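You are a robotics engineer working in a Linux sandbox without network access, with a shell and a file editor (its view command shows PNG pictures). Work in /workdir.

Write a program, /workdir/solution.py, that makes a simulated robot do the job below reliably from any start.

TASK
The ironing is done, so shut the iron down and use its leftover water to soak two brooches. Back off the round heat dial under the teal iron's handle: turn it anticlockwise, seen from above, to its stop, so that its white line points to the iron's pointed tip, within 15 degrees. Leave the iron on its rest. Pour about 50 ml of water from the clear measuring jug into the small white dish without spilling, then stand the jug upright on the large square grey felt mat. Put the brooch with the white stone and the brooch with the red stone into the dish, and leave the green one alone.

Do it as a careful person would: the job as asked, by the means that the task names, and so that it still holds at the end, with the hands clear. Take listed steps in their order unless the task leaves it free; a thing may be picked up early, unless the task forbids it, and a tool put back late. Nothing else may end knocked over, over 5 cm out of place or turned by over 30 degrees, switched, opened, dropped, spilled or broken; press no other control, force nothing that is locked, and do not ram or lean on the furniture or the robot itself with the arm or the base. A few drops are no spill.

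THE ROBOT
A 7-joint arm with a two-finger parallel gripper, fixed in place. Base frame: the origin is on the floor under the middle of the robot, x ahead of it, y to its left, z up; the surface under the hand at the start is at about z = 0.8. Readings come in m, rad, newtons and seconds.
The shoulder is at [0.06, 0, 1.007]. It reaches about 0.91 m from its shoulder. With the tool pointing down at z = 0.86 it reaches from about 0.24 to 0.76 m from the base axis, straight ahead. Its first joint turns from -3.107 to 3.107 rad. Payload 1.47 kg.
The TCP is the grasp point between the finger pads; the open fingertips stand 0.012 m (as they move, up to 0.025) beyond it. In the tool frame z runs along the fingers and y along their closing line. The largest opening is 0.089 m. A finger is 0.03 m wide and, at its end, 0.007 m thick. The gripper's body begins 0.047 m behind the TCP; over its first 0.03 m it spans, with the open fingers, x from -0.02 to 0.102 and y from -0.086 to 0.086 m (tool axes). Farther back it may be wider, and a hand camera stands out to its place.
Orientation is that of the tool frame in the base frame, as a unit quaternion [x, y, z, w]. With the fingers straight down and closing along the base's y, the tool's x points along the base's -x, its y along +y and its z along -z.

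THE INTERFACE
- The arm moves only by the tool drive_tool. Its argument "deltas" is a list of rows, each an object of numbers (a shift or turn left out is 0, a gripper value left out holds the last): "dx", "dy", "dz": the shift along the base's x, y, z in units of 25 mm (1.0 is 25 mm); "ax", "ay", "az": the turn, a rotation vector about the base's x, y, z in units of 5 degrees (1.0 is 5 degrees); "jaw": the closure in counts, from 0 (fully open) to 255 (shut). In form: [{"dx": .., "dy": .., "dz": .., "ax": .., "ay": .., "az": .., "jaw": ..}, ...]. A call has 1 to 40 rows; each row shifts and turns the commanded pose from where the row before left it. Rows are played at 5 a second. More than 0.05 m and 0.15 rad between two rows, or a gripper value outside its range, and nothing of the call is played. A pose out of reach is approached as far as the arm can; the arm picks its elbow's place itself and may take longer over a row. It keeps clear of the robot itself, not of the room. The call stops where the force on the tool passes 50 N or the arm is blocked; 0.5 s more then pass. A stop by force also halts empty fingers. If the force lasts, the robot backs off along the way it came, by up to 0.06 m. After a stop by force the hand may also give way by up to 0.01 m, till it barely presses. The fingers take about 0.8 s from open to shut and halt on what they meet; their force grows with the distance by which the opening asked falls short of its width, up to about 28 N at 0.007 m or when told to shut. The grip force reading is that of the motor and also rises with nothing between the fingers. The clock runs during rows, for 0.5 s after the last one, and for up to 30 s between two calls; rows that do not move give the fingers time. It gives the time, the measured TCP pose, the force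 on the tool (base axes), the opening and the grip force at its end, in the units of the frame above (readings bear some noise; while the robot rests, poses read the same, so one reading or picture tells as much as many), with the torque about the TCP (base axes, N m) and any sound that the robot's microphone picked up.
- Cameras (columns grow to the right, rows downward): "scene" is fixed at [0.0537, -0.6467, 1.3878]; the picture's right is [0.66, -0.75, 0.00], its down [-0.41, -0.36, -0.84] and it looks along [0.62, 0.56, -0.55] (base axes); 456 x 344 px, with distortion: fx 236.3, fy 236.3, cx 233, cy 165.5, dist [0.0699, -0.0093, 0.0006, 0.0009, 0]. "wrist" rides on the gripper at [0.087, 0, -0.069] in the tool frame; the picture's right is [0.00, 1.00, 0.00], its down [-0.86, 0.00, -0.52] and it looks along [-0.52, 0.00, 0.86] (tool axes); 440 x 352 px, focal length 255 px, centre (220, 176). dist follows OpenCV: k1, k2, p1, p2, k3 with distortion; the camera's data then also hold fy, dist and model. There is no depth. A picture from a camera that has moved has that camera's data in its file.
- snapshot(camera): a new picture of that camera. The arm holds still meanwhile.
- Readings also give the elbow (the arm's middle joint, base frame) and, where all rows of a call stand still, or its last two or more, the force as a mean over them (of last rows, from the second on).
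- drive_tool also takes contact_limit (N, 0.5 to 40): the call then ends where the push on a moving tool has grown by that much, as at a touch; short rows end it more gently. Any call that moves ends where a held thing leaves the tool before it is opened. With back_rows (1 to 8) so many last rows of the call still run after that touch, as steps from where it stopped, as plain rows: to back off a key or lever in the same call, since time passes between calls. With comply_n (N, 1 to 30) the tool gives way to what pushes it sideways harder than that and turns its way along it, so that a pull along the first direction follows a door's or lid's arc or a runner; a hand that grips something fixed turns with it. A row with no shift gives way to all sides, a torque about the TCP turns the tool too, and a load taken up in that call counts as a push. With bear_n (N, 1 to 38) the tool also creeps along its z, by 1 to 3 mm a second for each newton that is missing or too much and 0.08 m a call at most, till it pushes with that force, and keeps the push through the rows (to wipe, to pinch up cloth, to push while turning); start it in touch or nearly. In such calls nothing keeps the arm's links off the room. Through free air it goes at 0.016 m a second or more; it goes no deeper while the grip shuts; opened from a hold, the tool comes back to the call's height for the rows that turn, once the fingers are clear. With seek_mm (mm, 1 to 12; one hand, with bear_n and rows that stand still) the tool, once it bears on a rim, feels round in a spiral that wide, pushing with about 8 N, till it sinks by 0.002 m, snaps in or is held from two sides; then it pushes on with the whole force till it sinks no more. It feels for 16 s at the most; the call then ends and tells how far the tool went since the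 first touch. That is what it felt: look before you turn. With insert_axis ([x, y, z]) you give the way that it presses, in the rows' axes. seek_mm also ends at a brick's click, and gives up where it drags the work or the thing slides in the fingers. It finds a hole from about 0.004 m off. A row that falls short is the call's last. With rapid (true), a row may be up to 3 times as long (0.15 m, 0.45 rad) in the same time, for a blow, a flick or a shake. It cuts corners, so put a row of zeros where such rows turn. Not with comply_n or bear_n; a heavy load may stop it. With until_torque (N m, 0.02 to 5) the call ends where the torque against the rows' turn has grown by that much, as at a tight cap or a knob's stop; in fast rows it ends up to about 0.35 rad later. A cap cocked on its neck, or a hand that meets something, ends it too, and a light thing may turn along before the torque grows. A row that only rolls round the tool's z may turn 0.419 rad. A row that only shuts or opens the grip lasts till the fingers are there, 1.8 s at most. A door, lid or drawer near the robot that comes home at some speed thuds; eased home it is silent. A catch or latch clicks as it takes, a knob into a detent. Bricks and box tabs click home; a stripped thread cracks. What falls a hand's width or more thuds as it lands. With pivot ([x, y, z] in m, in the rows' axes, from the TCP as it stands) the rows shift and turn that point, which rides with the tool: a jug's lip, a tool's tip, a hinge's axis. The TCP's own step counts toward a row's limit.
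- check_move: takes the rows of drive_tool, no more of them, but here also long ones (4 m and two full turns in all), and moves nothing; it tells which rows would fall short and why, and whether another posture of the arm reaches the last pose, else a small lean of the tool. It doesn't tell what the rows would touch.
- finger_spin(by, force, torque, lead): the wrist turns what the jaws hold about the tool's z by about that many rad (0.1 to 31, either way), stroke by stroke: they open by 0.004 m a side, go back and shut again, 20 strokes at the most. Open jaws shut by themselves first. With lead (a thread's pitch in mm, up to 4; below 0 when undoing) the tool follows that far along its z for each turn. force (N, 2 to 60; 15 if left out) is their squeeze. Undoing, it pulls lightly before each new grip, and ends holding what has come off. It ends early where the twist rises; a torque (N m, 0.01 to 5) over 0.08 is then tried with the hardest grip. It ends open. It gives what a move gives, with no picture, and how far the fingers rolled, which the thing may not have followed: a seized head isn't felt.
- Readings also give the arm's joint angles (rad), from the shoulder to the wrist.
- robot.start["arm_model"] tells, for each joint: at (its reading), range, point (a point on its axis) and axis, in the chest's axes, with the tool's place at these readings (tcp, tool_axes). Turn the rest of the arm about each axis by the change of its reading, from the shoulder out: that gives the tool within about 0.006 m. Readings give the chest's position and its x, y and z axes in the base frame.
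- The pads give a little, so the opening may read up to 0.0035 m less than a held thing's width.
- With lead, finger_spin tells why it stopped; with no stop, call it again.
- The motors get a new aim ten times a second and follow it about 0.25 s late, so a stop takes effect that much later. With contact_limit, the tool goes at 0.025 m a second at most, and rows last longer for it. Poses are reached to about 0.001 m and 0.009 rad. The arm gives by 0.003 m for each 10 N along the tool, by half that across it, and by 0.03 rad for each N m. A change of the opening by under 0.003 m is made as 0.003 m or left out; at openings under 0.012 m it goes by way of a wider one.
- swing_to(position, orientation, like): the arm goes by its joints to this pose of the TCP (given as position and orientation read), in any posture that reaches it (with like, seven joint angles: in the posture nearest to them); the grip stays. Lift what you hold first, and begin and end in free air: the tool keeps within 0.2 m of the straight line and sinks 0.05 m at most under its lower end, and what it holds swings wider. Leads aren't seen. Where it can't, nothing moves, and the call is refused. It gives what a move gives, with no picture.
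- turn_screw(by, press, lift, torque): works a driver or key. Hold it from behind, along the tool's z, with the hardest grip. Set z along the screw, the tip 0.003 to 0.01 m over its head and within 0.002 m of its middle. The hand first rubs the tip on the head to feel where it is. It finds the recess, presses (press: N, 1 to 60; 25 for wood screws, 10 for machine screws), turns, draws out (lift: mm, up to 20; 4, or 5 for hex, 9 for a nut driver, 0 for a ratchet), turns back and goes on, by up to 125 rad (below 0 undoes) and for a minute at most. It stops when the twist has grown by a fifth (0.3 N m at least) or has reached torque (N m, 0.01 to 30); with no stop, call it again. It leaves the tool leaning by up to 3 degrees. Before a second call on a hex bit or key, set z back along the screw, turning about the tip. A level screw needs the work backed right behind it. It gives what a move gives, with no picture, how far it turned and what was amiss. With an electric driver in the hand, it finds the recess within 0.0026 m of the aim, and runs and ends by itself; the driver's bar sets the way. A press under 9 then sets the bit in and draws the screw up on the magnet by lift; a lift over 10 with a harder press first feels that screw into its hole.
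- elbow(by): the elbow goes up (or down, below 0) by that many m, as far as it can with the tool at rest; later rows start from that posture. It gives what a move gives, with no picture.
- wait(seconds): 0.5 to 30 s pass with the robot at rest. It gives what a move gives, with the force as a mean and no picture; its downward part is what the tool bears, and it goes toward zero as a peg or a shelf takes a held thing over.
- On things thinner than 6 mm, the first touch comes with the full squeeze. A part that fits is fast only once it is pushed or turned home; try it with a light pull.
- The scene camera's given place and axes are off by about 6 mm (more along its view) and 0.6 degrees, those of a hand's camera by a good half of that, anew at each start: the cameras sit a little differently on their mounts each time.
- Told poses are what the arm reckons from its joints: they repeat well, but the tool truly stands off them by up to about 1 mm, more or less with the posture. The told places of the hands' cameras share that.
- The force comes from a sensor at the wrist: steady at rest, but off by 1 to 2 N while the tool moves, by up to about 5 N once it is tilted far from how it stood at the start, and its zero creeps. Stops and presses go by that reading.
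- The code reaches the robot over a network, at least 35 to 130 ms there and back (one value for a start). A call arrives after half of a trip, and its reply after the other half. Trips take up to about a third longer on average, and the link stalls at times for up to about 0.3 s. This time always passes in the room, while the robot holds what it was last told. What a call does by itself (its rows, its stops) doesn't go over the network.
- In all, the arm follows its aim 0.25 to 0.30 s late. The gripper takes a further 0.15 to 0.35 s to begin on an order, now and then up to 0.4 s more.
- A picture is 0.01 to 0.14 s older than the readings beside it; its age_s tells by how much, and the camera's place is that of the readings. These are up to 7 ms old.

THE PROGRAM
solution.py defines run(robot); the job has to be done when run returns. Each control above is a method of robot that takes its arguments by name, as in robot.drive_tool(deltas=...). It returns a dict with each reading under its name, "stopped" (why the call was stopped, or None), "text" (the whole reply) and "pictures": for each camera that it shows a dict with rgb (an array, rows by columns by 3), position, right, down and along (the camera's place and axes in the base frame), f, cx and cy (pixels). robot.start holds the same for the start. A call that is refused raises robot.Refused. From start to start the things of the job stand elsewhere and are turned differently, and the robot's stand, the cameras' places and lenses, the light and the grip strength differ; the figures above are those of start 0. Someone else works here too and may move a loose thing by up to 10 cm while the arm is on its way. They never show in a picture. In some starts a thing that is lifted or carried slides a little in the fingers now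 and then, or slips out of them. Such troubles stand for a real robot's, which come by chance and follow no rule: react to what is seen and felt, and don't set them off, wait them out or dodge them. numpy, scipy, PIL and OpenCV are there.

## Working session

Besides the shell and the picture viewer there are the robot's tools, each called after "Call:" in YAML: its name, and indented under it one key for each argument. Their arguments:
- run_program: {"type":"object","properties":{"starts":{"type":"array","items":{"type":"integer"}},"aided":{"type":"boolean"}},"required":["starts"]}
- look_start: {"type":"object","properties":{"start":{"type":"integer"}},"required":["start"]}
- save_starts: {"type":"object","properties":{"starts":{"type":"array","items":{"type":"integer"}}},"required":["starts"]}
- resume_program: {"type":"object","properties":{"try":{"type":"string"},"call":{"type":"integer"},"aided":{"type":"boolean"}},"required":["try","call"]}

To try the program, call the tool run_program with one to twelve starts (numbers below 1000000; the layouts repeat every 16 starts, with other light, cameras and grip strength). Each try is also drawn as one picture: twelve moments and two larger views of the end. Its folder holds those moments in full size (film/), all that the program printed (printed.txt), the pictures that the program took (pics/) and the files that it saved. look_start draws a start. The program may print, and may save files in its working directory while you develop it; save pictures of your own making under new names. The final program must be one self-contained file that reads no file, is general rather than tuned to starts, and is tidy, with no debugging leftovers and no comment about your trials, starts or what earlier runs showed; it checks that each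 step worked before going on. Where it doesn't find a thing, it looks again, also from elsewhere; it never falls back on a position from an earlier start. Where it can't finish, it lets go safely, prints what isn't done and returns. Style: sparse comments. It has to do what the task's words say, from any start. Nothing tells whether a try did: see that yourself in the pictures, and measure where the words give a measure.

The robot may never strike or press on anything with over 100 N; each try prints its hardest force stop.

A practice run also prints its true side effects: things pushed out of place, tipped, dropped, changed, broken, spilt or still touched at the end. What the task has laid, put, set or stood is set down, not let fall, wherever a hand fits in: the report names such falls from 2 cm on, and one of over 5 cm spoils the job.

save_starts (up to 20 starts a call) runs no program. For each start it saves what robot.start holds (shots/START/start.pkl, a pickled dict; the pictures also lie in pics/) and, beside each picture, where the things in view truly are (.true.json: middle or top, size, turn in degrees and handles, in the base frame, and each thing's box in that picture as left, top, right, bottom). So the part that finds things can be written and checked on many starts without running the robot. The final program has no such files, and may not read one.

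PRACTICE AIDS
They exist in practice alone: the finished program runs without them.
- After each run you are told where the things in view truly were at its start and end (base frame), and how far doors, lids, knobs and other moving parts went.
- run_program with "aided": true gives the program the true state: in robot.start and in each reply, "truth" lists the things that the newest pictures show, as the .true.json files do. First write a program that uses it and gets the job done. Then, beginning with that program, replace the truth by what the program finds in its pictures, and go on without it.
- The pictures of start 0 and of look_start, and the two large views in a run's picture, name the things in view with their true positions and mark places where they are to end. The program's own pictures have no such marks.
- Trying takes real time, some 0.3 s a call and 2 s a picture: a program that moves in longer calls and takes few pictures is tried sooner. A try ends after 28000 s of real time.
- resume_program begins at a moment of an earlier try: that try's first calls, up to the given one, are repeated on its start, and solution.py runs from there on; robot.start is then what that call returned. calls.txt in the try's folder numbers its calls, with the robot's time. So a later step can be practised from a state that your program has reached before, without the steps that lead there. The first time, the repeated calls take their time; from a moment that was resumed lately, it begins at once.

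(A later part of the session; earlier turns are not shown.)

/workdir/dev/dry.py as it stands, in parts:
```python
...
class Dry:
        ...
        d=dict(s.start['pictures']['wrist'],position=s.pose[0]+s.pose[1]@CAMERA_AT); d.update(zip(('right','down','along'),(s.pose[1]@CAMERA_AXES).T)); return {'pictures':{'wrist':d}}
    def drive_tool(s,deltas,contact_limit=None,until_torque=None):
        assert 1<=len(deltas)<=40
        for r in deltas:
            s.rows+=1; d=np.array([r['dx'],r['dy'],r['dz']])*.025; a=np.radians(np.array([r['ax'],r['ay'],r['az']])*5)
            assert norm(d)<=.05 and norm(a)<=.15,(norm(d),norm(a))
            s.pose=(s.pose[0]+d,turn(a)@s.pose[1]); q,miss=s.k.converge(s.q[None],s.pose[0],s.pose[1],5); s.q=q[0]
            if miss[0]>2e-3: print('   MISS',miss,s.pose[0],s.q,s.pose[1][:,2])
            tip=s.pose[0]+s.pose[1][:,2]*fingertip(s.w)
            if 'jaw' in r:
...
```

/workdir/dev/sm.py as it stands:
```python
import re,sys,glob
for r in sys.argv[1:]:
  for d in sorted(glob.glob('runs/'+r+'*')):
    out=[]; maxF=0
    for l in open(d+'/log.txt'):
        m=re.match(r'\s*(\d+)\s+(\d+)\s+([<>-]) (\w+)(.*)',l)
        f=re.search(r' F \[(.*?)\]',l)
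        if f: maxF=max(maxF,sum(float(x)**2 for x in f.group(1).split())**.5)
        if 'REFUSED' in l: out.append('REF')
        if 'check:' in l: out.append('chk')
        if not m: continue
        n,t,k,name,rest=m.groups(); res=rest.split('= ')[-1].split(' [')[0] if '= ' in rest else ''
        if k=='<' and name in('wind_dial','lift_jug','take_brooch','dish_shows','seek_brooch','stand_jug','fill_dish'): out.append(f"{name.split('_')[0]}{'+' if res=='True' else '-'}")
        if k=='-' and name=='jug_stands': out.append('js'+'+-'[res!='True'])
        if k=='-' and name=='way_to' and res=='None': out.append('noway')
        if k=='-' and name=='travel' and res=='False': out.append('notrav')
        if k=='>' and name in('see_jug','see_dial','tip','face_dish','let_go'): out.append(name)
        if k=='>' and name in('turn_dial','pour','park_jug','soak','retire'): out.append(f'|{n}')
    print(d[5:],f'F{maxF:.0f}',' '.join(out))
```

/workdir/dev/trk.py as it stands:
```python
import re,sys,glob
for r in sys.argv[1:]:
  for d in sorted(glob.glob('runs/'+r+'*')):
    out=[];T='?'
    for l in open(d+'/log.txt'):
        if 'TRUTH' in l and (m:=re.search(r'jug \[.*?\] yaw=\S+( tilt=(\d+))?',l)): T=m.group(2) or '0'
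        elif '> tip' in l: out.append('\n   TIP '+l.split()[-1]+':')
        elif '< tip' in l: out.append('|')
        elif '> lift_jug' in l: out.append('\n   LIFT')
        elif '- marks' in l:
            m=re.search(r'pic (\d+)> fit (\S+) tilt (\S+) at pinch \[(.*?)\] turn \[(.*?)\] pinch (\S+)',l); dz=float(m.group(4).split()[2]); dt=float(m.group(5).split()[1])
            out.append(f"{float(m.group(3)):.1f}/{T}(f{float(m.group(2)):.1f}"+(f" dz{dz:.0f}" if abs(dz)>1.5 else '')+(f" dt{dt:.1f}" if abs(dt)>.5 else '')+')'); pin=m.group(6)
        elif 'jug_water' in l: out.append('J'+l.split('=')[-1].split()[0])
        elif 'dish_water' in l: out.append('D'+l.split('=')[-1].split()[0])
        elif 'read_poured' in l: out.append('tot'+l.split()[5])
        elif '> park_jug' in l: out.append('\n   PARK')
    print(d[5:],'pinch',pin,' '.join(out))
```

Call:
run_program:
  starts: [22,38,27,33,35,36,40,41,39,32,46,45]
  aided: true

```text
start 22: the program ran to its end; ended at 279 s after 143 calls; force stops 0; side effects: none; picture: runs/017_start22/film.png
truly, at the start (base frame, m): iron heat dial middle [0.665, 0.24, 0.885], turned to 170.0 degrees (shut 0.0, open 270.0); measuring jug middle [0.659, 0.402, 0.872], turned -3.0 degrees; trinket dish middle [0.254, 0.297, 0.812], turned -76.0 degrees; pressing mat top [0.717, -0.125, 0.811], turned -90.0 degrees; hijab brooch middle [0.687, 0.075, 0.817], turned -90.0 degrees; hijab brooch middle [0.517, 0.095, 0.817], turned -90.0 degrees; iron middle [0.65, 0.24, 0.882], turned 0.0 degrees
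truly, at the end (base frame, m): iron heat dial middle [0.664, 0.24, 0.885], turned to 0.6 degrees (shut 0.0, open 270.0); measuring jug middle [0.575, -0.229, 0.884], turned -75.0 degrees; trinket dish middle [0.254, 0.298, 0.812], turned -75.0 degrees; iron middle [0.649, 0.24, 0.882], turned 0.0 degrees
truly, parts that move: iron heat dial turns from 0 (shut) to 270 (open) degrees: 170 at the start, -0 to 170.5 on the way, 0.6 at the end; water spray trigger turns from 0 (shut) to 20 (open) degrees: -0 at the start, -0 to -0 on the way, -0 at the end; left table drawer slides from 0 (shut) to 300 (open) mm: 0 at the start, 0 to 0 on the way, 0 at the end; middle table drawer slides from 0 (shut) to 300 (open) mm: 0 at the start, 0 to 0 on the way, 0 at the end
calls 143 time 278.9 poured [41, 55]

start 38: the program ran to its end; ended at 280 s after 141 calls; force stops 0; side effects: none; picture: runs/017_start38/film.png
truly, at the start (base frame, m): iron heat dial middle [0.665, 0.24, 0.885], turned to 170.0 degrees (shut 0.0, open 270.0); measuring jug middle [0.659, 0.402, 0.872], turned -2.0 degrees; trinket dish middle [0.254, 0.297, 0.812], turned -76.0 degrees; pressing mat top [0.717, -0.125, 0.811], turned -90.0 degrees; hijab brooch middle [0.687, 0.075, 0.817], turned -90.0 degrees; hijab brooch middle [0.517, 0.095, 0.817], turned -90.0 degrees
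truly, at the end (base frame, m): iron heat dial middle [0.664, 0.24, 0.885], turned to 0.7 degrees (shut 0.0, open 270.0); measuring jug middle [0.572, -0.229, 0.884], turned -73.0 degrees; trinket dish middle [0.254, 0.299, 0.812], turned -73.0 degrees; pressing mat top [0.717, -0.125, 0.811], turned -90.0 degrees; iron middle [0.649, 0.24, 0.882], turned 0.0 degrees
truly, parts that move: iron heat dial turns from 0 (shut) to 270 (open) degrees: 170 at the start, 0 to 170.1 on the way, 0.7 at the end; water spray trigger turns from 0 (shut) to 20 (open) degrees: -0 at the start, -0 to -0 on the way, -0 at the end; left table drawer slides from 0 (shut) to 300 (open) mm: 0 at the start, 0 to 0 on the way, 0 at the end
calls 141 time 280.4 poured [38, 48]

start 27: the program ran to its end; ended at 297 s after 147 calls; force stops 0; side effects: none; picture: runs/017_start27/film.png
truly, at the start (base frame, m): iron heat dial middle [0.665, 0.24, 0.885], turned to 170.0 degrees (shut 0.0, open 270.0); measuring jug middle [0.55, 0.431, 0.872], turned 74.0 degrees; trinket dish middle [0.348, 0.158, 0.812], turned 23.0 degrees; pressing mat top [0.717, -0.13, 0.811], turned -90.0 degrees; hijab brooch middle [0.687, 0.07, 0.817], turned -90.0 degrees; hijab brooch middle [0.517, 0.09, 0.817], turned -90.0 degrees; iron middle [0.65, 0.24, 0.882], turned 0.0 degrees; iron rest middle [0.65, 0.24, 0.803], turned -90.0 degrees
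truly, at the end (base frame, m): iron heat dial middle [0.664, 0.239, 0.885], turned to 0.3 degrees (shut 0.0, open 270.0); measuring jug middle [0.558, -0.23, 0.884], turned -150.0 degrees; trinket dish middle [0.349, 0.158, 0.812], turned 22.0 degrees; pressing mat top [0.717, -0.13, 0.811], turned -90.0 degrees; iron middle [0.649, 0.239, 0.882], turned 0.0 degrees
truly, parts that move: iron heat dial turns from 0 (shut) to 270 (open) degrees: 170 at the start, 0 to 170.1 on the way, 0.3 at the end; water spray trigger turns from 0 (shut) to 20 (open) degrees: -0 at the start, -0 to -0 on the way, -0 at the end
calls 147 time 297.2 poured [30, 54]

start 33: the program ran to its end; ended at 310 s after 162 calls; force stops 0; side effects: none; picture: runs/017_start33/film.png
truly, at the start (base frame, m): iron heat dial middle [0.665, 0.29, 0.885], turned to 170.0 degrees (shut 0.0, open 270.0); measuring jug middle [0.589, 0.497, 0.872], turned -30.0 degrees; trinket dish middle [0.262, 0.321, 0.812], turned 173.0 degrees; pressing mat top [0.717, -0.097, 0.811], turned -90.0 degrees; hijab brooch middle [0.687, 0.103, 0.817], turned -90.0 degrees; hijab brooch middle [0.517, 0.123, 0.817], turned -90.0 degrees
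truly, at the end (base frame, m): iron heat dial middle [0.663, 0.29, 0.885], turned to 0.6 degrees (shut 0.0, open 270.0); measuring jug middle [0.564, -0.203, 0.884], turned -117.0 degrees; trinket dish middle [0.261, 0.323, 0.812], turned 176.0 degrees; pressing mat top [0.717, -0.097, 0.811], turned -90.0 degrees
truly, parts that move: iron heat dial turns from 0 (shut) to 270 (open) degrees: 170 at the start, 0 to 171 on the way, 0.6 at the end; water spray trigger turns from 0 (shut) to 20 (open) degrees: -0 at the start, -0 to -0 on the way, -0 at the end; left table drawer slides from 0 (shut) to 300 (open) mm: 0 at the start, 0 to 0 on the way, 0 at the end
calls 162 time 309.9 poured [39, 57]

start 35: the program ran to its end; ended at 233 s after 118 calls; force stops 0; side effects: none; picture: runs/017_start35/film.png
truly, at the start (base frame, m): iron heat dial middle [0.665, 0.19, 0.885], turned to 170.0 degrees (shut 0.0, open 270.0); measuring jug middle [0.562, 0.376, 0.872], turned -167.0 degrees; trinket dish middle [0.297, -0.014, 0.812], turned 147.0 degrees; pressing mat top [0.692, -0.21, 0.811], turned -90.0 degrees; hijab brooch middle [0.662, -0.01, 0.817], turned -90.0 degrees; hijab brooch middle [0.492, 0.01, 0.817], turned -90.0 degrees; pressing mat middle [0.692, -0.21, 0.806], turned -90.0 degrees
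truly, at the end (base frame, m): iron heat dial middle [0.664, 0.19, 0.885], turned to 0.7 degrees (shut 0.0, open 270.0); measuring jug middle [0.328, -0.166, 0.872], turned -99.0 degrees; trinket dish middle [0.297, -0.014, 0.812], turned 147.0 degrees; pressing mat top [0.692, -0.21, 0.811], turned -90.0 degrees; hijab brooch middle [0.662, -0.01, 0.817], turned -90.0 degrees; hijab brooch middle [0.492, 0.01, 0.817], turned -90.0 degrees; iron middle [0.649, 0.19, 0.882], turned 0.0 degrees; iron rest middle [0.65, 0.19, 0.803], turned -90.0 degrees
truly, parts that move: iron heat dial turns from 0 (shut) to 270 (open) degrees: 170 at the start, 0 to 170.1 on the way, 0.7 at the end; water spray trigger turns from 0 (shut) to 20 (open) degrees: -0 at the start, -0 to -0 on the way, -0 at the end
Stopped: the jug did not come down on anything. Not done: stand the jug on the mat; soak the white brooch; soak the red brooch; clear the hand
calls 118 time 232.7 poured [33, 53]

start 36: the program ran to its end; ended at 256 s after 130 calls; force stops 0; side effects: none; picture: runs/017_start36/film.png
truly, at the start (base frame, m): iron heat dial middle [0.665, 0.24, 0.885], turned to 170.0 degrees (shut 0.0, open 270.0); measuring jug middle [0.63, 0.432, 0.872], turned -91.0 degrees; trinket dish middle [0.44, 0.2, 0.812], turned 92.0 degrees; pressing mat top [0.692, -0.16, 0.811], turned -90.0 degrees; hijab brooch middle [0.662, 0.04, 0.817], turned -90.0 degrees; hijab brooch middle [0.492, 0.06, 0.817], turned -90.0 degrees; iron middle [0.65, 0.24, 0.882], turned 0.0 degrees; iron rest middle [0.65, 0.24, 0.803], turned -90.0 degrees
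truly, at the end (base frame, m): iron heat dial middle [0.665, 0.239, 0.885], turned to 0.5 degrees (shut 0.0, open 270.0); measuring jug middle [0.529, -0.247, 0.884], turned 175.0 degrees; trinket dish middle [0.441, 0.2, 0.812], turned 91.0 degrees; pressing mat top [0.692, -0.16, 0.811], turned -90.0 degrees; iron middle [0.65, 0.239, 0.882], turned 0.0 degrees
truly, parts that move: iron heat dial turns from 0 (shut) to 270 (open) degrees: 170 at the start, 0 to 171 on the way, 0.5 at the end; water spray trigger turns from 0 (shut) to 20 (open) degrees: -0 at the start, -0 to -0 on the way, -0 at the end
calls 130 time 255.7 poured [46]

start 40: the program ran to its end; ended at 300 s after 148 calls; force stops 0; side effects: none; picture: runs/017_start40/film.png
truly, at the start (base frame, m): iron heat dial middle [0.665, 0.24, 0.885], turned to 170.0 degrees (shut 0.0, open 270.0); measuring jug middle [0.48, 0.451, 0.872], turned 1.0 degrees; trinket dish middle [0.318, -0.079, 0.812], turned -115.0 degrees; pressing mat top [0.717, -0.127, 0.811], turned -90.0 degrees; hijab brooch middle [0.687, 0.073, 0.817], turned -90.0 degrees; hijab brooch middle [0.517, 0.093, 0.817], turned -90.0 degrees; hijab brooch middle [0.747, -0.187, 0.817], turned -90.0 degrees; pressing mat middle [0.717, -0.127, 0.806], turned -90.0 degrees
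truly, at the end (base frame, m): iron heat dial middle [0.663, 0.24, 0.885], turned to 0.6 degrees (shut 0.0, open 270.0); measuring jug middle [0.572, -0.232, 0.884], turned 89.0 degrees; trinket dish middle [0.319, -0.079, 0.812], turned -113.0 degrees; pressing mat top [0.717, -0.127, 0.811], turned -90.0 degrees; iron middle [0.648, 0.24, 0.882], turned 0.0 degrees
truly, parts that move: iron heat dial turns from 0 (shut) to 270 (open) degrees: 170 at the start, 0 to 170.4 on the way, 0.6 at the end; water spray trigger turns from 0 (shut) to 20 (open) degrees: -0 at the start, -0 to -0 on the way, -0 at the end; left table drawer slides from 0 (shut) to 300 (open) mm: 0 at the start, 0 to 0 on the way, 0 at the end
calls 148 time 300.4 poured [41, 53]

start 41: the program ran to its end; ended at 331 s after 167 calls; force stops 0; side effects: none; picture: runs/017_start41/film.png
truly, at the start (base frame, m): iron heat dial middle [0.665, 0.29, 0.885], turned to 170.0 degrees (shut 0.0, open 270.0); measuring jug middle [0.656, 0.488, 0.872], turned 163.0 degrees; trinket dish middle [0.276, 0.296, 0.812], turned -132.0 degrees; pressing mat top [0.696, -0.11, 0.811], turned -90.0 degrees; hijab brooch middle [0.666, 0.09, 0.817], turned -90.0 degrees; hijab brooch middle [0.496, 0.11, 0.817], turned -90.0 degrees; iron middle [0.65, 0.29, 0.882], turned 0.0 degrees; iron rest middle [0.65, 0.29, 0.803], turned -90.0 degrees
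truly, at the end (base frame, m): iron heat dial middle [0.663, 0.29, 0.885], turned to 0.4 degrees (shut 0.0, open 270.0); measuring jug middle [0.55, -0.219, 0.884], turned -92.0 degrees; trinket dish middle [0.276, 0.296, 0.812], turned -132.0 degrees; pressing mat top [0.696, -0.11, 0.811], turned -90.0 degrees
truly, parts that move: iron heat dial turns from 0 (shut) to 270 (open) degrees: 170 at the start, 0 to 170.8 on the way, 0.4 at the end; water spray trigger turns from 0 (shut) to 20 (open) degrees: -0 at the start, -0 to -0 on the way, -0 at the end
calls 167 time 330.6 poured [39, 57]

start 39: the program ran to its end; ended at 270 s after 137 calls; force stops 0; side effects: jug is still touched; picture: runs/017_start39/film.png
truly, at the start (base frame, m): iron heat dial middle [0.665, 0.24, 0.885], turned to 170.0 degrees (shut 0.0, open 270.0); measuring jug middle [0.458, 0.443, 0.872], turned -141.0 degrees; trinket dish middle [0.257, 0.109, 0.812], turned -173.0 degrees; pressing mat top [0.717, -0.126, 0.811], turned -90.0 degrees; hijab brooch middle [0.687, 0.074, 0.817], turned -90.0 degrees; hijab brooch middle [0.517, 0.094, 0.817], turned -90.0 degrees; iron middle [0.65, 0.24, 0.882], turned 0.0 degrees; iron rest middle [0.65, 0.24, 0.803], turned -90.0 degrees
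truly, at the end (base frame, m): measuring jug middle [0.353, -0.165, 0.873], turned -106.0 degrees; trinket dish middle [0.257, 0.109, 0.812], turned -173.0 degrees; pressing mat top [0.717, -0.126, 0.811], turned -90.0 degrees; middle table drawer middle [0.388, -0.375, 0.676], slid to 0.0 (shut 0.0, open 0.3); pressing mat middle [0.717, -0.126, 0.806], turned -90.0 degrees; hijab brooch middle [0.747, -0.186, 0.817], turned -90.0 degrees
truly, parts that move: iron heat dial turns from 0 (shut) to 270 (open) degrees: 170 at the start, 0 to 170.2 on the way, 0.7 at the end; water spray trigger turns from 0 (shut) to 20 (open) degrees: -0 at the start, -0 to -0 on the way, -0 at the end; left table drawer slides from 0 (shut) to 300 (open) mm: 0 at the start, 0 to 0 on the way, 0 at the end; middle table drawer slides from 0 (shut) to 300 (open) mm: 0 at the start, 0 to 0 on the way, 0 at the end
Stopped: the jug did not come down on anything. Not done: stand the jug on the mat; soak the white brooch; soak the red brooch; clear the hand
The hand could not be cleared: the jug did not come down on anything
calls 137 time 269.9 poured [44, 44, 56]

start 32: the program ran to its end; ended at 311 s after 161 calls; force stops 0; side effects: none; picture: runs/017_start32/film.png
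truly, at the start (base frame, m): iron heat dial middle [0.665, 0.24, 0.885], turned to 170.0 degrees (shut 0.0, open 270.0); measuring jug middle [0.613, 0.455, 0.872], turned -93.0 degrees; trinket dish middle [0.268, -0.125, 0.812], turned 97.0 degrees; pressing mat top [0.743, -0.16, 0.811], turned -90.0 degrees; hijab brooch middle [0.713, 0.04, 0.817], turned -90.0 degrees; hijab brooch middle [0.543, 0.06, 0.817], turned -90.0 degrees
truly, at the end (base frame, m): iron heat dial middle [0.663, 0.24, 0.885], turned to 0.6 degrees (shut 0.0, open 270.0); measuring jug middle [0.594, -0.235, 0.884], turned 94.0 degrees; trinket dish middle [0.268, -0.125, 0.812], turned 97.0 degrees; pressing mat top [0.743, -0.16, 0.811], turned -90.0 degrees; iron middle [0.648, 0.239, 0.882], turned 0.0 degrees
truly, parts that move: iron heat dial turns from 0 (shut) to 270 (open) degrees: 170 at the start, 0 to 170.1 on the way, 0.6 at the end; water spray trigger turns from 0 (shut) to 20 (open) degrees: -0 at the start, -0 to -0 on the way, -0 at the end; left table drawer slides from 0 (shut) to 300 (open) mm: 0 at the start, 0 to 0 on the way, 0 at the end; middle table drawer slides from 0 (shut) to 300 (open) mm: 0 at the start, 0 to 0 on the way, 0 at the end
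calls 161 time 311.4 poured [34, 49]

start 46: the program ran to its end; ended at 285 s after 147 calls; force stops 0; side effects: none; picture: runs/017_start46/film.png
truly, at the start (base frame, m): iron heat dial middle [0.665, 0.24, 0.885], turned to 170.0 degrees (shut 0.0, open 270.0); measuring jug middle [0.599, 0.449, 0.872], turned -100.0 degrees; trinket dish middle [0.356, 0.287, 0.812], turned -2.0 degrees; pressing mat top [0.743, -0.16, 0.811], turned -90.0 degrees; hijab brooch middle [0.713, 0.04, 0.817], turned -90.0 degrees; hijab brooch middle [0.543, 0.06, 0.817], turned -90.0 degrees
truly, at the end (base frame, m): iron heat dial middle [0.663, 0.24, 0.885], turned to 0.6 degrees (shut 0.0, open 270.0); measuring jug middle [0.576, -0.251, 0.884], turned 177.0 degrees; trinket dish middle [0.355, 0.287, 0.812], turned -3.0 degrees; pressing mat top [0.743, -0.16, 0.811], turned -90.0 degrees; iron middle [0.648, 0.239, 0.882], turned 0.0 degrees
truly, parts that move: iron heat dial turns from 0 (shut) to 270 (open) degrees: 170 at the start, 0 to 170.3 on the way, 0.6 at the end; water spray trigger turns from 0 (shut) to 20 (open) degrees: -0 at the start, -0 to -0 on the way, -0 at the end
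calls 147 time 285.0 poured [39, 46]

start 45: the program ran to its end; ended at 278 s after 148 calls; force stops 0; side effects: none; picture: runs/017_start45/film.png
truly, at the start (base frame, m): iron heat dial middle [0.665, 0.24, 0.885], turned to 170.0 degrees (shut 0.0, open 270.0); measuring jug middle [0.637, 0.438, 0.872], turned 155.0 degrees; trinket dish middle [0.326, -0.055, 0.812], turned -171.0 degrees; pressing mat top [0.684, -0.16, 0.811], turned -90.0 degrees; hijab brooch middle [0.654, 0.04, 0.817], turned -90.0 degrees; hijab brooch middle [0.484, 0.06, 0.817], turned -90.0 degrees; iron middle [0.65, 0.24, 0.882], turned 0.0 degrees; iron rest middle [0.65, 0.24, 0.803], turned -90.0 degrees
truly, at the end (base frame, m): iron heat dial middle [0.664, 0.24, 0.885], turned to 0.3 degrees (shut 0.0, open 270.0); measuring jug middle [0.532, -0.299, 0.884], turned -102.0 degrees; trinket dish middle [0.327, -0.054, 0.812], turned -169.0 degrees; pressing mat top [0.684, -0.16, 0.811], turned -90.0 degrees; iron middle [0.649, 0.24, 0.882], turned 0.0 degrees
truly, parts that move: iron heat dial turns from 0 (shut) to 270 (open) degrees: 170 at the start, 0 to 170.6 on the way, 0.3 at the end; water spray trigger turns from 0 (shut) to 20 (open) degrees: -0 at the start, -0 to -0 on the way, -0 at the end; left table drawer slides from 0 (shut) to 300 (open) mm: 0 at the start, 0 to 0 on the way, 0 at the end; middle table drawer slides from 0 (shut) to 300 (open) mm: 0 at the start, 0 to 0 on the way, 0 at the end
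calls 148 time 278.1 poured [56]
```

```bash
cd /workdir && for s in 35 39; do awk '/> park_jug/{f=1} f' runs/017_start$s/log.txt | cut -c1-165 | sed 's/stopped in row/S/; s/drive_tool/dt/' | head -26; echo; done; python3 dev/sm.py 017
```

```text
 97   188 > park_jug
 97   188  > stand_jug arr(121, 3)
 98   188   - way_to ([ 0.5471 -0.3003  0.84  ], R(x>82,z[0. 0. 1.])) = [46: ..([ 0.5471 -0.3003  0.84  ], R(x>82,z[0. 0. 1.]))] [0.0s]
 99   194     dt 23 [ 0.4272 -0.1393  0.9644] F [ 0.3  0.2 -4.8] T [-0.26 -0.11  0.  ] w=0.0059 27.6  
100   199     dt 23 [ 0.5788 -0.348   0.9623] F [ 0.32  0.42 -4.93] T [-0.27 -0.09  0.01] w=0.0059 27.6  
101   200     wait 0 [ 0.5788 -0.348   0.9624] F [ 0.3   0.46 -4.89] T [-0.28 -0.11  0.01] w=0.0059 28.1  
102   200     TRUTH: jug [ 0.546 -0.316  0.913] yaw=-99.0 tilt=0
102   200   - marks <pic 102> fit 2.15 tilt 0.03 at pinch [-0.1  0.1 -0.1] turn [-0.07 -0.09 -0.17] pinch -139 z 0.1220
103   202     dt 6 [ 0.5788 -0.348   0.9447] F [ 0.2  0.5 -5.1] T [-0.27 -0.11  0.01] w=0.0059 27.7  
104   206     dt 28 [ 0.5792 -0.3481  0.9338] F [ 0.2  1.  -3.3] T [-0.24 -0.07 -0.01] w=0.0059 27.5 S 18: the force on the tool changed by as m
105   208     wait 0 [ 0.5792 -0.3481  0.9338] F [-0.08  1.03 -3.68] T [-0.24 -0.06 -0.01] w=0.0059 27.3  
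106   210     wait 0 [ 0.5793 -0.3481  0.9338] F [-0.21  1.02 -3.92] T [-0.27 -0.05  0.  ] w=0.0059 27.9  
106   210 > let_go
106   210  > stand_jug arr(200, 3)
107   210   - way_to ([ 0.33  -0.15   0.828], R(x>81,z[0. 0. 1.])) = [28: ..([ 0.33  -0.15   0.828], R(x>81,z[0. 0. 1.]))] [0.0s]
108   216     dt 28 [ 0.3605 -0.1972  0.9505] F [ 0.4  0.5 -4.8] T [-0.29 -0.12  0.01] w=0.0059 27.2  
109   218     wait 0 [ 0.3605 -0.1972  0.9502] F [ 0.14  0.56 -5.02] T [-0.28 -0.13  0.01] w=0.0059 28.0  
110   218     TRUTH: jug [ 0.327 -0.165  0.9  ] yaw=-99.0 tilt=0
110   218   - marks <pic 110> fit 2.26 tilt 0.04 at pinch [ 0.   0.  -0.1] turn [ 0.04  0.01 -0.03] pinch -139 z 0.1221
111   220     dt 6 [ 0.3605 -0.1972  0.9323] F [ 0.3  0.5 -5.1] T [-0.29 -0.11  0.01] w=0.0059 27.5  
112   223     dt 28 [ 0.3604 -0.1976  0.9223] F [-0.1  0.7 -3.6] T [-0.25 -0.03  0.01] w=0.0059 27.2 S 16: the force on the tool changed by as m
113   225     wait 0 [ 0.3605 -0.1977  0.9222] F [-0.33  0.69 -3.54] T [-0.23 -0.03  0.  ] w=0.0059 28.1  
114   226     wait 0 [ 0.3605 -0.1977  0.9222] F [-0.37  0.7  -3.65] T [-0.26 -0.04  0.01] w=0.0059 27.9  
115   228     dt 2 [ 0.36   -0.1972  0.9224] F [ 0.06  0.54 -1.08] T [-0.1   0.05  0.01] w=0.03 0.0  
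116   230     dt 10 [ 0.3637 -0.2017  0.9968] F [ 0.3  0.4 -0.8] T [-0.05  0.04  0.  ] w=0.03 0.1  
117   230     TRUTH: jug [ 0.328 -0.166  0.872] yaw=-99.0 tilt=0

114   222 > park_jug
114   222  > stand_jug arr(121, 3)
115   222   - way_to ([ 0.5683 -0.2136  0.84  ], R(x>74,z[0. 0. 1.])) = [53: ..([ 0.5683 -0.2136  0.84  ], R(x>74,z[0. 0. 1.]))] [0.0s]
116   229     dt 27 [ 0.4408 -0.0107  0.9916] F [ 0.9  0.  -4.5] T [-0.22  0.07  0.02] w=0.0048 26.6  
117   234     dt 26 [ 0.5844 -0.2668  0.9916] F [ 0.88  0.02 -4.11] T [-0.19  0.03  0.02] w=0.0048 27.7  
118   236     wait 0 [ 0.5844 -0.2669  0.9916] F [ 0.65 -0.08 -4.16] T [-0.17  0.    0.01] w=0.0048 26.5  
119   236     TRUTH: jug [ 0.562 -0.229  0.906] yaw=-106.0 tilt=2
119   236   - marks <pic 119> fit 1.29 tilt 1.65 at pinch [-0.5  0.6 -6. ] turn [ 0.92  1.47 -0.79] pinch -148 z 0.1525
120   238     dt 5 [ 0.5818 -0.2694  0.9792] F [ 0.8  0.  -4. ] T [-0.2   0.04  0.02] w=0.0048 26.9  
121   242     dt 28 [ 0.5817 -0.2703  0.9697] F [ 0.5 -0.1 -2.9] T [-0.1   0.12  0.04] w=0.0048 26.6 S 16: the force on the tool changed by as m
122   243     wait 0 [ 0.5809 -0.27    0.97  ] F [ 0.94 -0.27 -2.76] T [-0.13  0.1   0.03] w=0.0048 26.9  
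123   245     wait 0 [ 0.581  -0.2701  0.9699] F [ 0.7  -0.03 -3.25] T [-0.13  0.06  0.02] w=0.0048 26.7  
123   245 > let_go
123   245  > stand_jug arr(200, 3)
124   245   - way_to ([ 0.36  -0.15   0.828], R(x>73,z[0. 0. 1.])) = [24: ..([ 0.36  -0.15   0.828], R(x>73,z[0. 0. 1.]))] [0.0s]
125   250     dt 24 [ 0.3743 -0.2045  0.9871] F [ 0.2 -0.4 -4.2] T [-0.14 -0.03  0.01] w=0.0048 27.0  
126   252     wait 0 [ 0.3744 -0.2045  0.9873] F [ 0.34 -0.26 -4.23] T [-0.16 -0.02  0.02] w=0.0048 26.5  
127   252     TRUTH: jug [ 0.354 -0.165  0.902] yaw=-106.0 tilt=2
127   252   - marks <pic 127> fit 1.29 tilt 0.40 at pinch [-0.   0.1  0.3] turn [-0.04  0.12 -0.07] pinch -148 z 0.1585
128   254     dt 7 [ 0.3743 -0.2055  0.9683] F [ 0.4 -0.3 -4.1] T [-0.16 -0.02  0.02] w=0.0048 26.6  
129   258     dt 28 [ 0.3742 -0.205   0.9582] F [-0.1  0.1 -3.5] T [-0.09  0.02  0.03] w=0.0048 26.9 S 17: the force on the tool changed by as m
130   260     wait 0 [ 0.3747 -0.2053  0.9582] F [ 0.27 -0.16 -3.72] T [-0.12  0.03  0.02] w=0.0048 27.0  
131   261     dt 23 [ 0.374  -0.2051  0.9579] F [ 0.4  0.2 -3.8] T [-0.13  0.05  0.02] w=0.0044 26.7 S 4: the force on the tool changed by as mu
132   262     wait 0 [ 0.3742 -0.2053  0.9581] F [ 0.43  0.15 -3.89] T [-0.18  0.04  0.02] w=0.0044 26.3  
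133   264     dt 30 [ 0.3746 -0.2053  0.9574] F [ 0.2  0.2 -3.1] T [-0.11  0.07  0.02] w=0.0044 27.2 S 5: the force on the tool changed by as mu
134   265     wait 0 [ 0.3747 -0.2055  0.9575] F [ 0.22  0.29 -3.28] T [-0.14  0.06  0.03] w=0.0044 27.2  

017_start22 F5 |6 see_dial wind+ |46 see_jug js+ js+ lift+ face_dish tip tip fill+ |94 noway js+ stand+ |106 take+ face_dish dish+ |125 take+ face_dish dish+ |142
017_start27 F6 |6 see_dial wind+ |48 see_jug js+ js+ lift+ face_dish tip tip fill+ |99 js+ stand+ |111 take+ face_dish dish+ |129 take+ face_dish dish+ |146
017_start32 F5 |6 see_dial wind+ |46 see_jug js+ js+ lift+ face_dish tip tip fill+ |97 js+ stand+ |108 take+ face_dish dish+ |126 take+ face_dish take- take+ face_dish dish+ |160
017_start33 F7 |6 see_dial wind+ |48 see_jug js+ js+ lift+ face_dish tip tip fill+ |97 noway js+ stand+ |109 take+ face_dish dish+ |127 take+ face_dish take- take+ face_dish dish+ |161
017_start35 F6 |6 see_dial wind+ |46 see_jug js+ js+ lift+ face_dish tip tip fill+ |97 let_go js+ stand+ |117
017_start36 F5 |6 see_dial wind+ |46 see_jug js+ js+ lift+ face_dish tip fill+ |83 js+ stand+ |94 take+ face_dish dish+ |112 take+ face_dish dish+ |129
017_start38 F5 |6 see_dial wind+ |46 see_jug js+ js+ lift+ face_dish tip tip fill+ |92 noway js+ stand+ |104 take+ face_dish dish+ |123 take+ face_dish dish+ |140
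017_start39 F6 |6 see_dial wind+ |48 see_jug js+ js+ lift+ face_dish tip tip tip fill+ |114 let_go
017_start40 F6 |8 see_dial wind+ |48 see_jug js+ js+ lift+ face_dish tip tip fill+ |102 js+ stand+ |113 take+ face_dish dish+ |130 take+ face_dish dish+ |147
017_start41 F5 |6 see_dial wind+ |46 see_jug notrav js+ js+ lift- see_jug notrav js+ js+ lift+ face_dish tip tip fill+ |119 js+ stand+ |131 take+ face_dish dish+ |149 take+ face_dish dish+ |166
017_start45 F5 |6 see_dial wind+ |46 see_jug js+ js+ lift+ face_dish tip fill+ |83 js+ stand+ |96 take+ face_dish take- take+ face_dish dish+ |130 take+ face_dish dish+ |147
017_start46 F6 |6 see_dial wind+ |48 see_jug js+ js+ lift+ face_dish tip tip fill+ |97 js+ stand+ |109 take+ face_dish dish+ |128 take+ face_dish dish+ |146
```

```bash
cd /workdir && python3 dev/trk.py 017_start39 017_start45 017_start36 017_start41 017_start33 017_start22 017_start38 017_start40 017_start46| cut -c1-260; grep -h -e 'held thing left' runs/01[67]*/log.txt | cut -c1-130
```

```text
017_start39 pinch -148 J283 -0.0/0(f1.1) -0.0/0(f1.4) 
   LIFT 0.7/1(f1.2 dt0.6) J278.1 0.2/1(f1.1 dz-3) 
   TIP 61.91: 55.5/56(f1.5) 60.7/61(f1.6) 61.8/62(f1.6) 61.8/62(f1.6) 61.8/62(f1.6) | -2.7/4(f1.0 dt-2.9) D43.88 J244 tot82> 
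   TIP 61.94: 55.9/55(f1.4 dz-10) 60.2/60(f1.4 dz-6) 61.8/61(f1.5) 61.7/61(f1.4) 61.6/61(f1.5) | 2.4/4(f0.6 dz-13 dt2.2) D43.88 J253.7 tot97> 
   TIP 62.34: 56.1/56(f1.3 dz2) 60.7/60(f1.3) 61.9/62(f1.3) 62.4/62(f1.4) 62.4/62(f1.3) 62.3/62(f1.3) | 0.4/2(f0.7) D55.84 J236 tot114> 
   PARK 1.6/2(f1.3 dz-6 dt1.5) 0.4/2(f1.3)
017_start45 pinch -147 J355.6 0.0/0(f1.8) 0.0/0(f2.0) 
   LIFT 0.9/2(f1.4 dt0.8) J344 -0.2/1(f1.7 dz-6) 
   TIP 58.44: 52.6/53(f1.6) 56.9/57(f1.5) 58.2/59(f1.6) 58.1/59(f1.5) 58.8/59(f1.6) 58.9/59(f1.6) 58.8/59(f1.6) | -1.5/3(f1.5 dz-5 dt-1.6) D56.34 J283 tot83> 
   PARK 0.7/1(f1.5 dz-3 dt0.7) -0.0/0(f1.3)
017_start36 pinch 145 J347.3 0.0/0(f1.0) -0.0/0(f1.8) 
   LIFT 1.1/2(f2.2 dt0.9) J334 0.3/0(f2.2 dz-5) 
   TIP 59.01: 53.2/53(f1.8) 57.5/57(f1.8) 58.6/58(f1.7) 58.6/58(f1.6) 59.2/59(f1.6) 59.4/59(f1.7) 59.4/59(f1.6) | 0.0/0(f2.1 dz-2) D45.71 J294.4 tot83> 
   PARK -0.1/0(f2.8) -0.0/0(f1.6)
017_start41 pinch -151 J310.8 0.0/0(f1.8) -0.0/0(f1.6) 
   LIFT 3.7/4(f1.3 dz-16 dt3.2) J312.5 -0.0/0(f1.8) -0.0/0(f1.6) 
   LIFT 0.6/0(f1.4) J279.7 1.2/2(f1.1 dz-2 dt1.1) 
   TIP 61.82: 55.8/55(f1.4) 60.0/60(f1.4) 61.6/61(f1.6) 61.6/61(f1.5) 61.5/61(f1.5) | -0.1/0(f1.1) D38.62 J242.4 tot100> 
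   TIP 61.97: 57.4/57(f1.6 dz-2 dt1.3) 60.6/61(f1.7) 61.5/61(f1.7) 61.5/61(f1.8) 62.3/62(f1.8) 62.3/62(f1.7) 62.3/62(f1.8) | 0.2/0(f1.1) D56.85 J229.5 tot119> 
   PARK 0.2/0(f1.9) -0.0/0(f1.8)
017_start33 pinch 142 J370.7 0.0/0(f1.7) -0.0/0(f2.3) 
   LIFT 0.2/0(f2.5) J443.7 1.7/3(f2.2 dz-4 dt1.8) 
   TIP 57.5: 51.4/51(f2.2) 55.6/56(f2.2) 57.1/57(f2.2) 57.7/58(f2.2) 57.8/58(f2.2) 57.8/58(f2.2) | 0.1/0(f2.3) D39.47 J329 tot82> 
   TIP 58.09: 51.8/52(f2.2) 56.6/57(f2.2) 57.8/58(f2.3) 58.2/58(f2.2) 58.2/58(f2.2) 58.2/58(f2.2) | -0.3/0(f2.2) D57.36 J307.5 tot97> 
   PARK -0.2/0(f2.2) -0.0/0(f1.2)
017_start22 pinch 104 J292.8 -0.0/0(f0.9) -0.0/0(f1.7) 
   LIFT -1.1/1(f1.5 dt-1.0) J268.3 0.8/1(f1.8 dt0.9) 
   TIP 61.82: 55.5/56(f1.4) 60.5/61(f1.2) 61.4/62(f1.3) 62.0/62(f1.3) 62.0/62(f1.3) 62.1/62(f1.3) | 0.1/0(f1.8) D41.21 J227.9 tot81> 
   TIP 62.39: 56.2/56(f1.3) 60.5/61(f1.3) 62.3/63(f1.3) 62.3/63(f1.3) 62.4/63(f1.3) | 0.4/1(f1.9) D55.33 J213.5 tot94> 
   PARK 0.1/0(f1.9) -0.0/0(f1.2)
017_start38 pinch 105 J278.1 0.0/0(f0.9) -0.0/0(f1.5) 
   LIFT -0.0/0(f1.0) J276.4 0.1/0(f1.4) 
   TIP 61.91: 55.8/56(f1.3) 60.4/60(f1.4) 61.7/62(f1.3) 61.6/62(f1.3) 61.5/62(f1.3) | 0.2/0(f1.4) D37.77 J236 tot79> 
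   TIP 62.02: 55.8/56(f1.3) 60.6/61(f1.4) 61.8/62(f1.3) 61.8/62(f1.3) 61.6/62(f1.3) | 0.3/62(f1.4 dt0.5) D47.56 J221.5 tot92> 
   PARK -0.1/0(f1.7) -0.0/0(f1.1)
017_start40 pinch 149 J387.5 0.0/0(f1.2) 0.0/0(f2.0) 
   LIFT 1.4/2(f2.3 dt1.0) J387.5 0.0/0(f2.7) 
   TIP 56.75: 50.5/51(f2.9) 55.3/56(f2.9) 56.3/56(f2.9) 56.8/57(f3.0) 56.8/57(f2.9) 56.8/57(f2.9) | 0.0/57(f2.7) D41.21 J342.3 tot85> 
   TIP 57.04: 50.8/57(f2.9) 55.5/56(f2.9) 56.8/57(f2.9) 56.8/57(f3.0) 56.8/57(f2.9) 56.8/57(f2.9) | 0.1/57(f2.7) D52.84 J329 tot102> 
   PARK 0.1/0(f2.9) 0.0/0(f1.5)
017_start46 pinch 140 J302.6 -0.0/0(f1.3) 0.0/0(f1.8) 
   LIFT 0.9/2(f2.3 dt0.9) J307.5 0.1/0(f2.1) 
   TIP 60.69: 51.5/51(f1.5 dz-2 dt-3.1) 59.0/59(f1.8) 60.3/60(f1.7) 60.6/61(f1.7) 60.7/61(f1.8) 60.7/61(f1.8) | 0.2/0(f2.0) D39.04 J276.4 tot84> 
   TIP 61.12: 53.6/53(f1.8 dz-5 dt-1.3) 59.8/60(f1.8) 60.9/61(f1.8) 60.9/61(f1.8) 60.9/61(f1.8) | 0.1/0(f2.0) D46.17 J269.9 tot97> 
   PARK -0.1/0(f2.9) 0.0/0(f1.8)
133   263      drive_tool 30 [0.4464 0.1259 0.8668] F [-0.2  0.2 -0.5] T [-0.02 -0.04  0.  ] w=0.0 22.5 stopped in row 13: the hel
137   274      drive_tool 31 [0.4898 0.0253 0.8659] F [-0.2  0.3  0.3] T [-0.04 -0.02  0.01] w=0.0 18.1 stopped in row 10: the hel
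138   269      drive_tool 31 [0.4512 0.1752 0.8661] F [ 0.2 -0.1 -0.2] T [0.   0.01 0.01] w=0.0 22.6 stopped in row 12: the held t
107   214      drive_tool 32 [ 0.4801 -0.0113  0.8666] F [-0.6  0.2 -0.1] T [-0.02 -0.09 -0.01] w=0.0 23.0 stopped in row 17: the 
```

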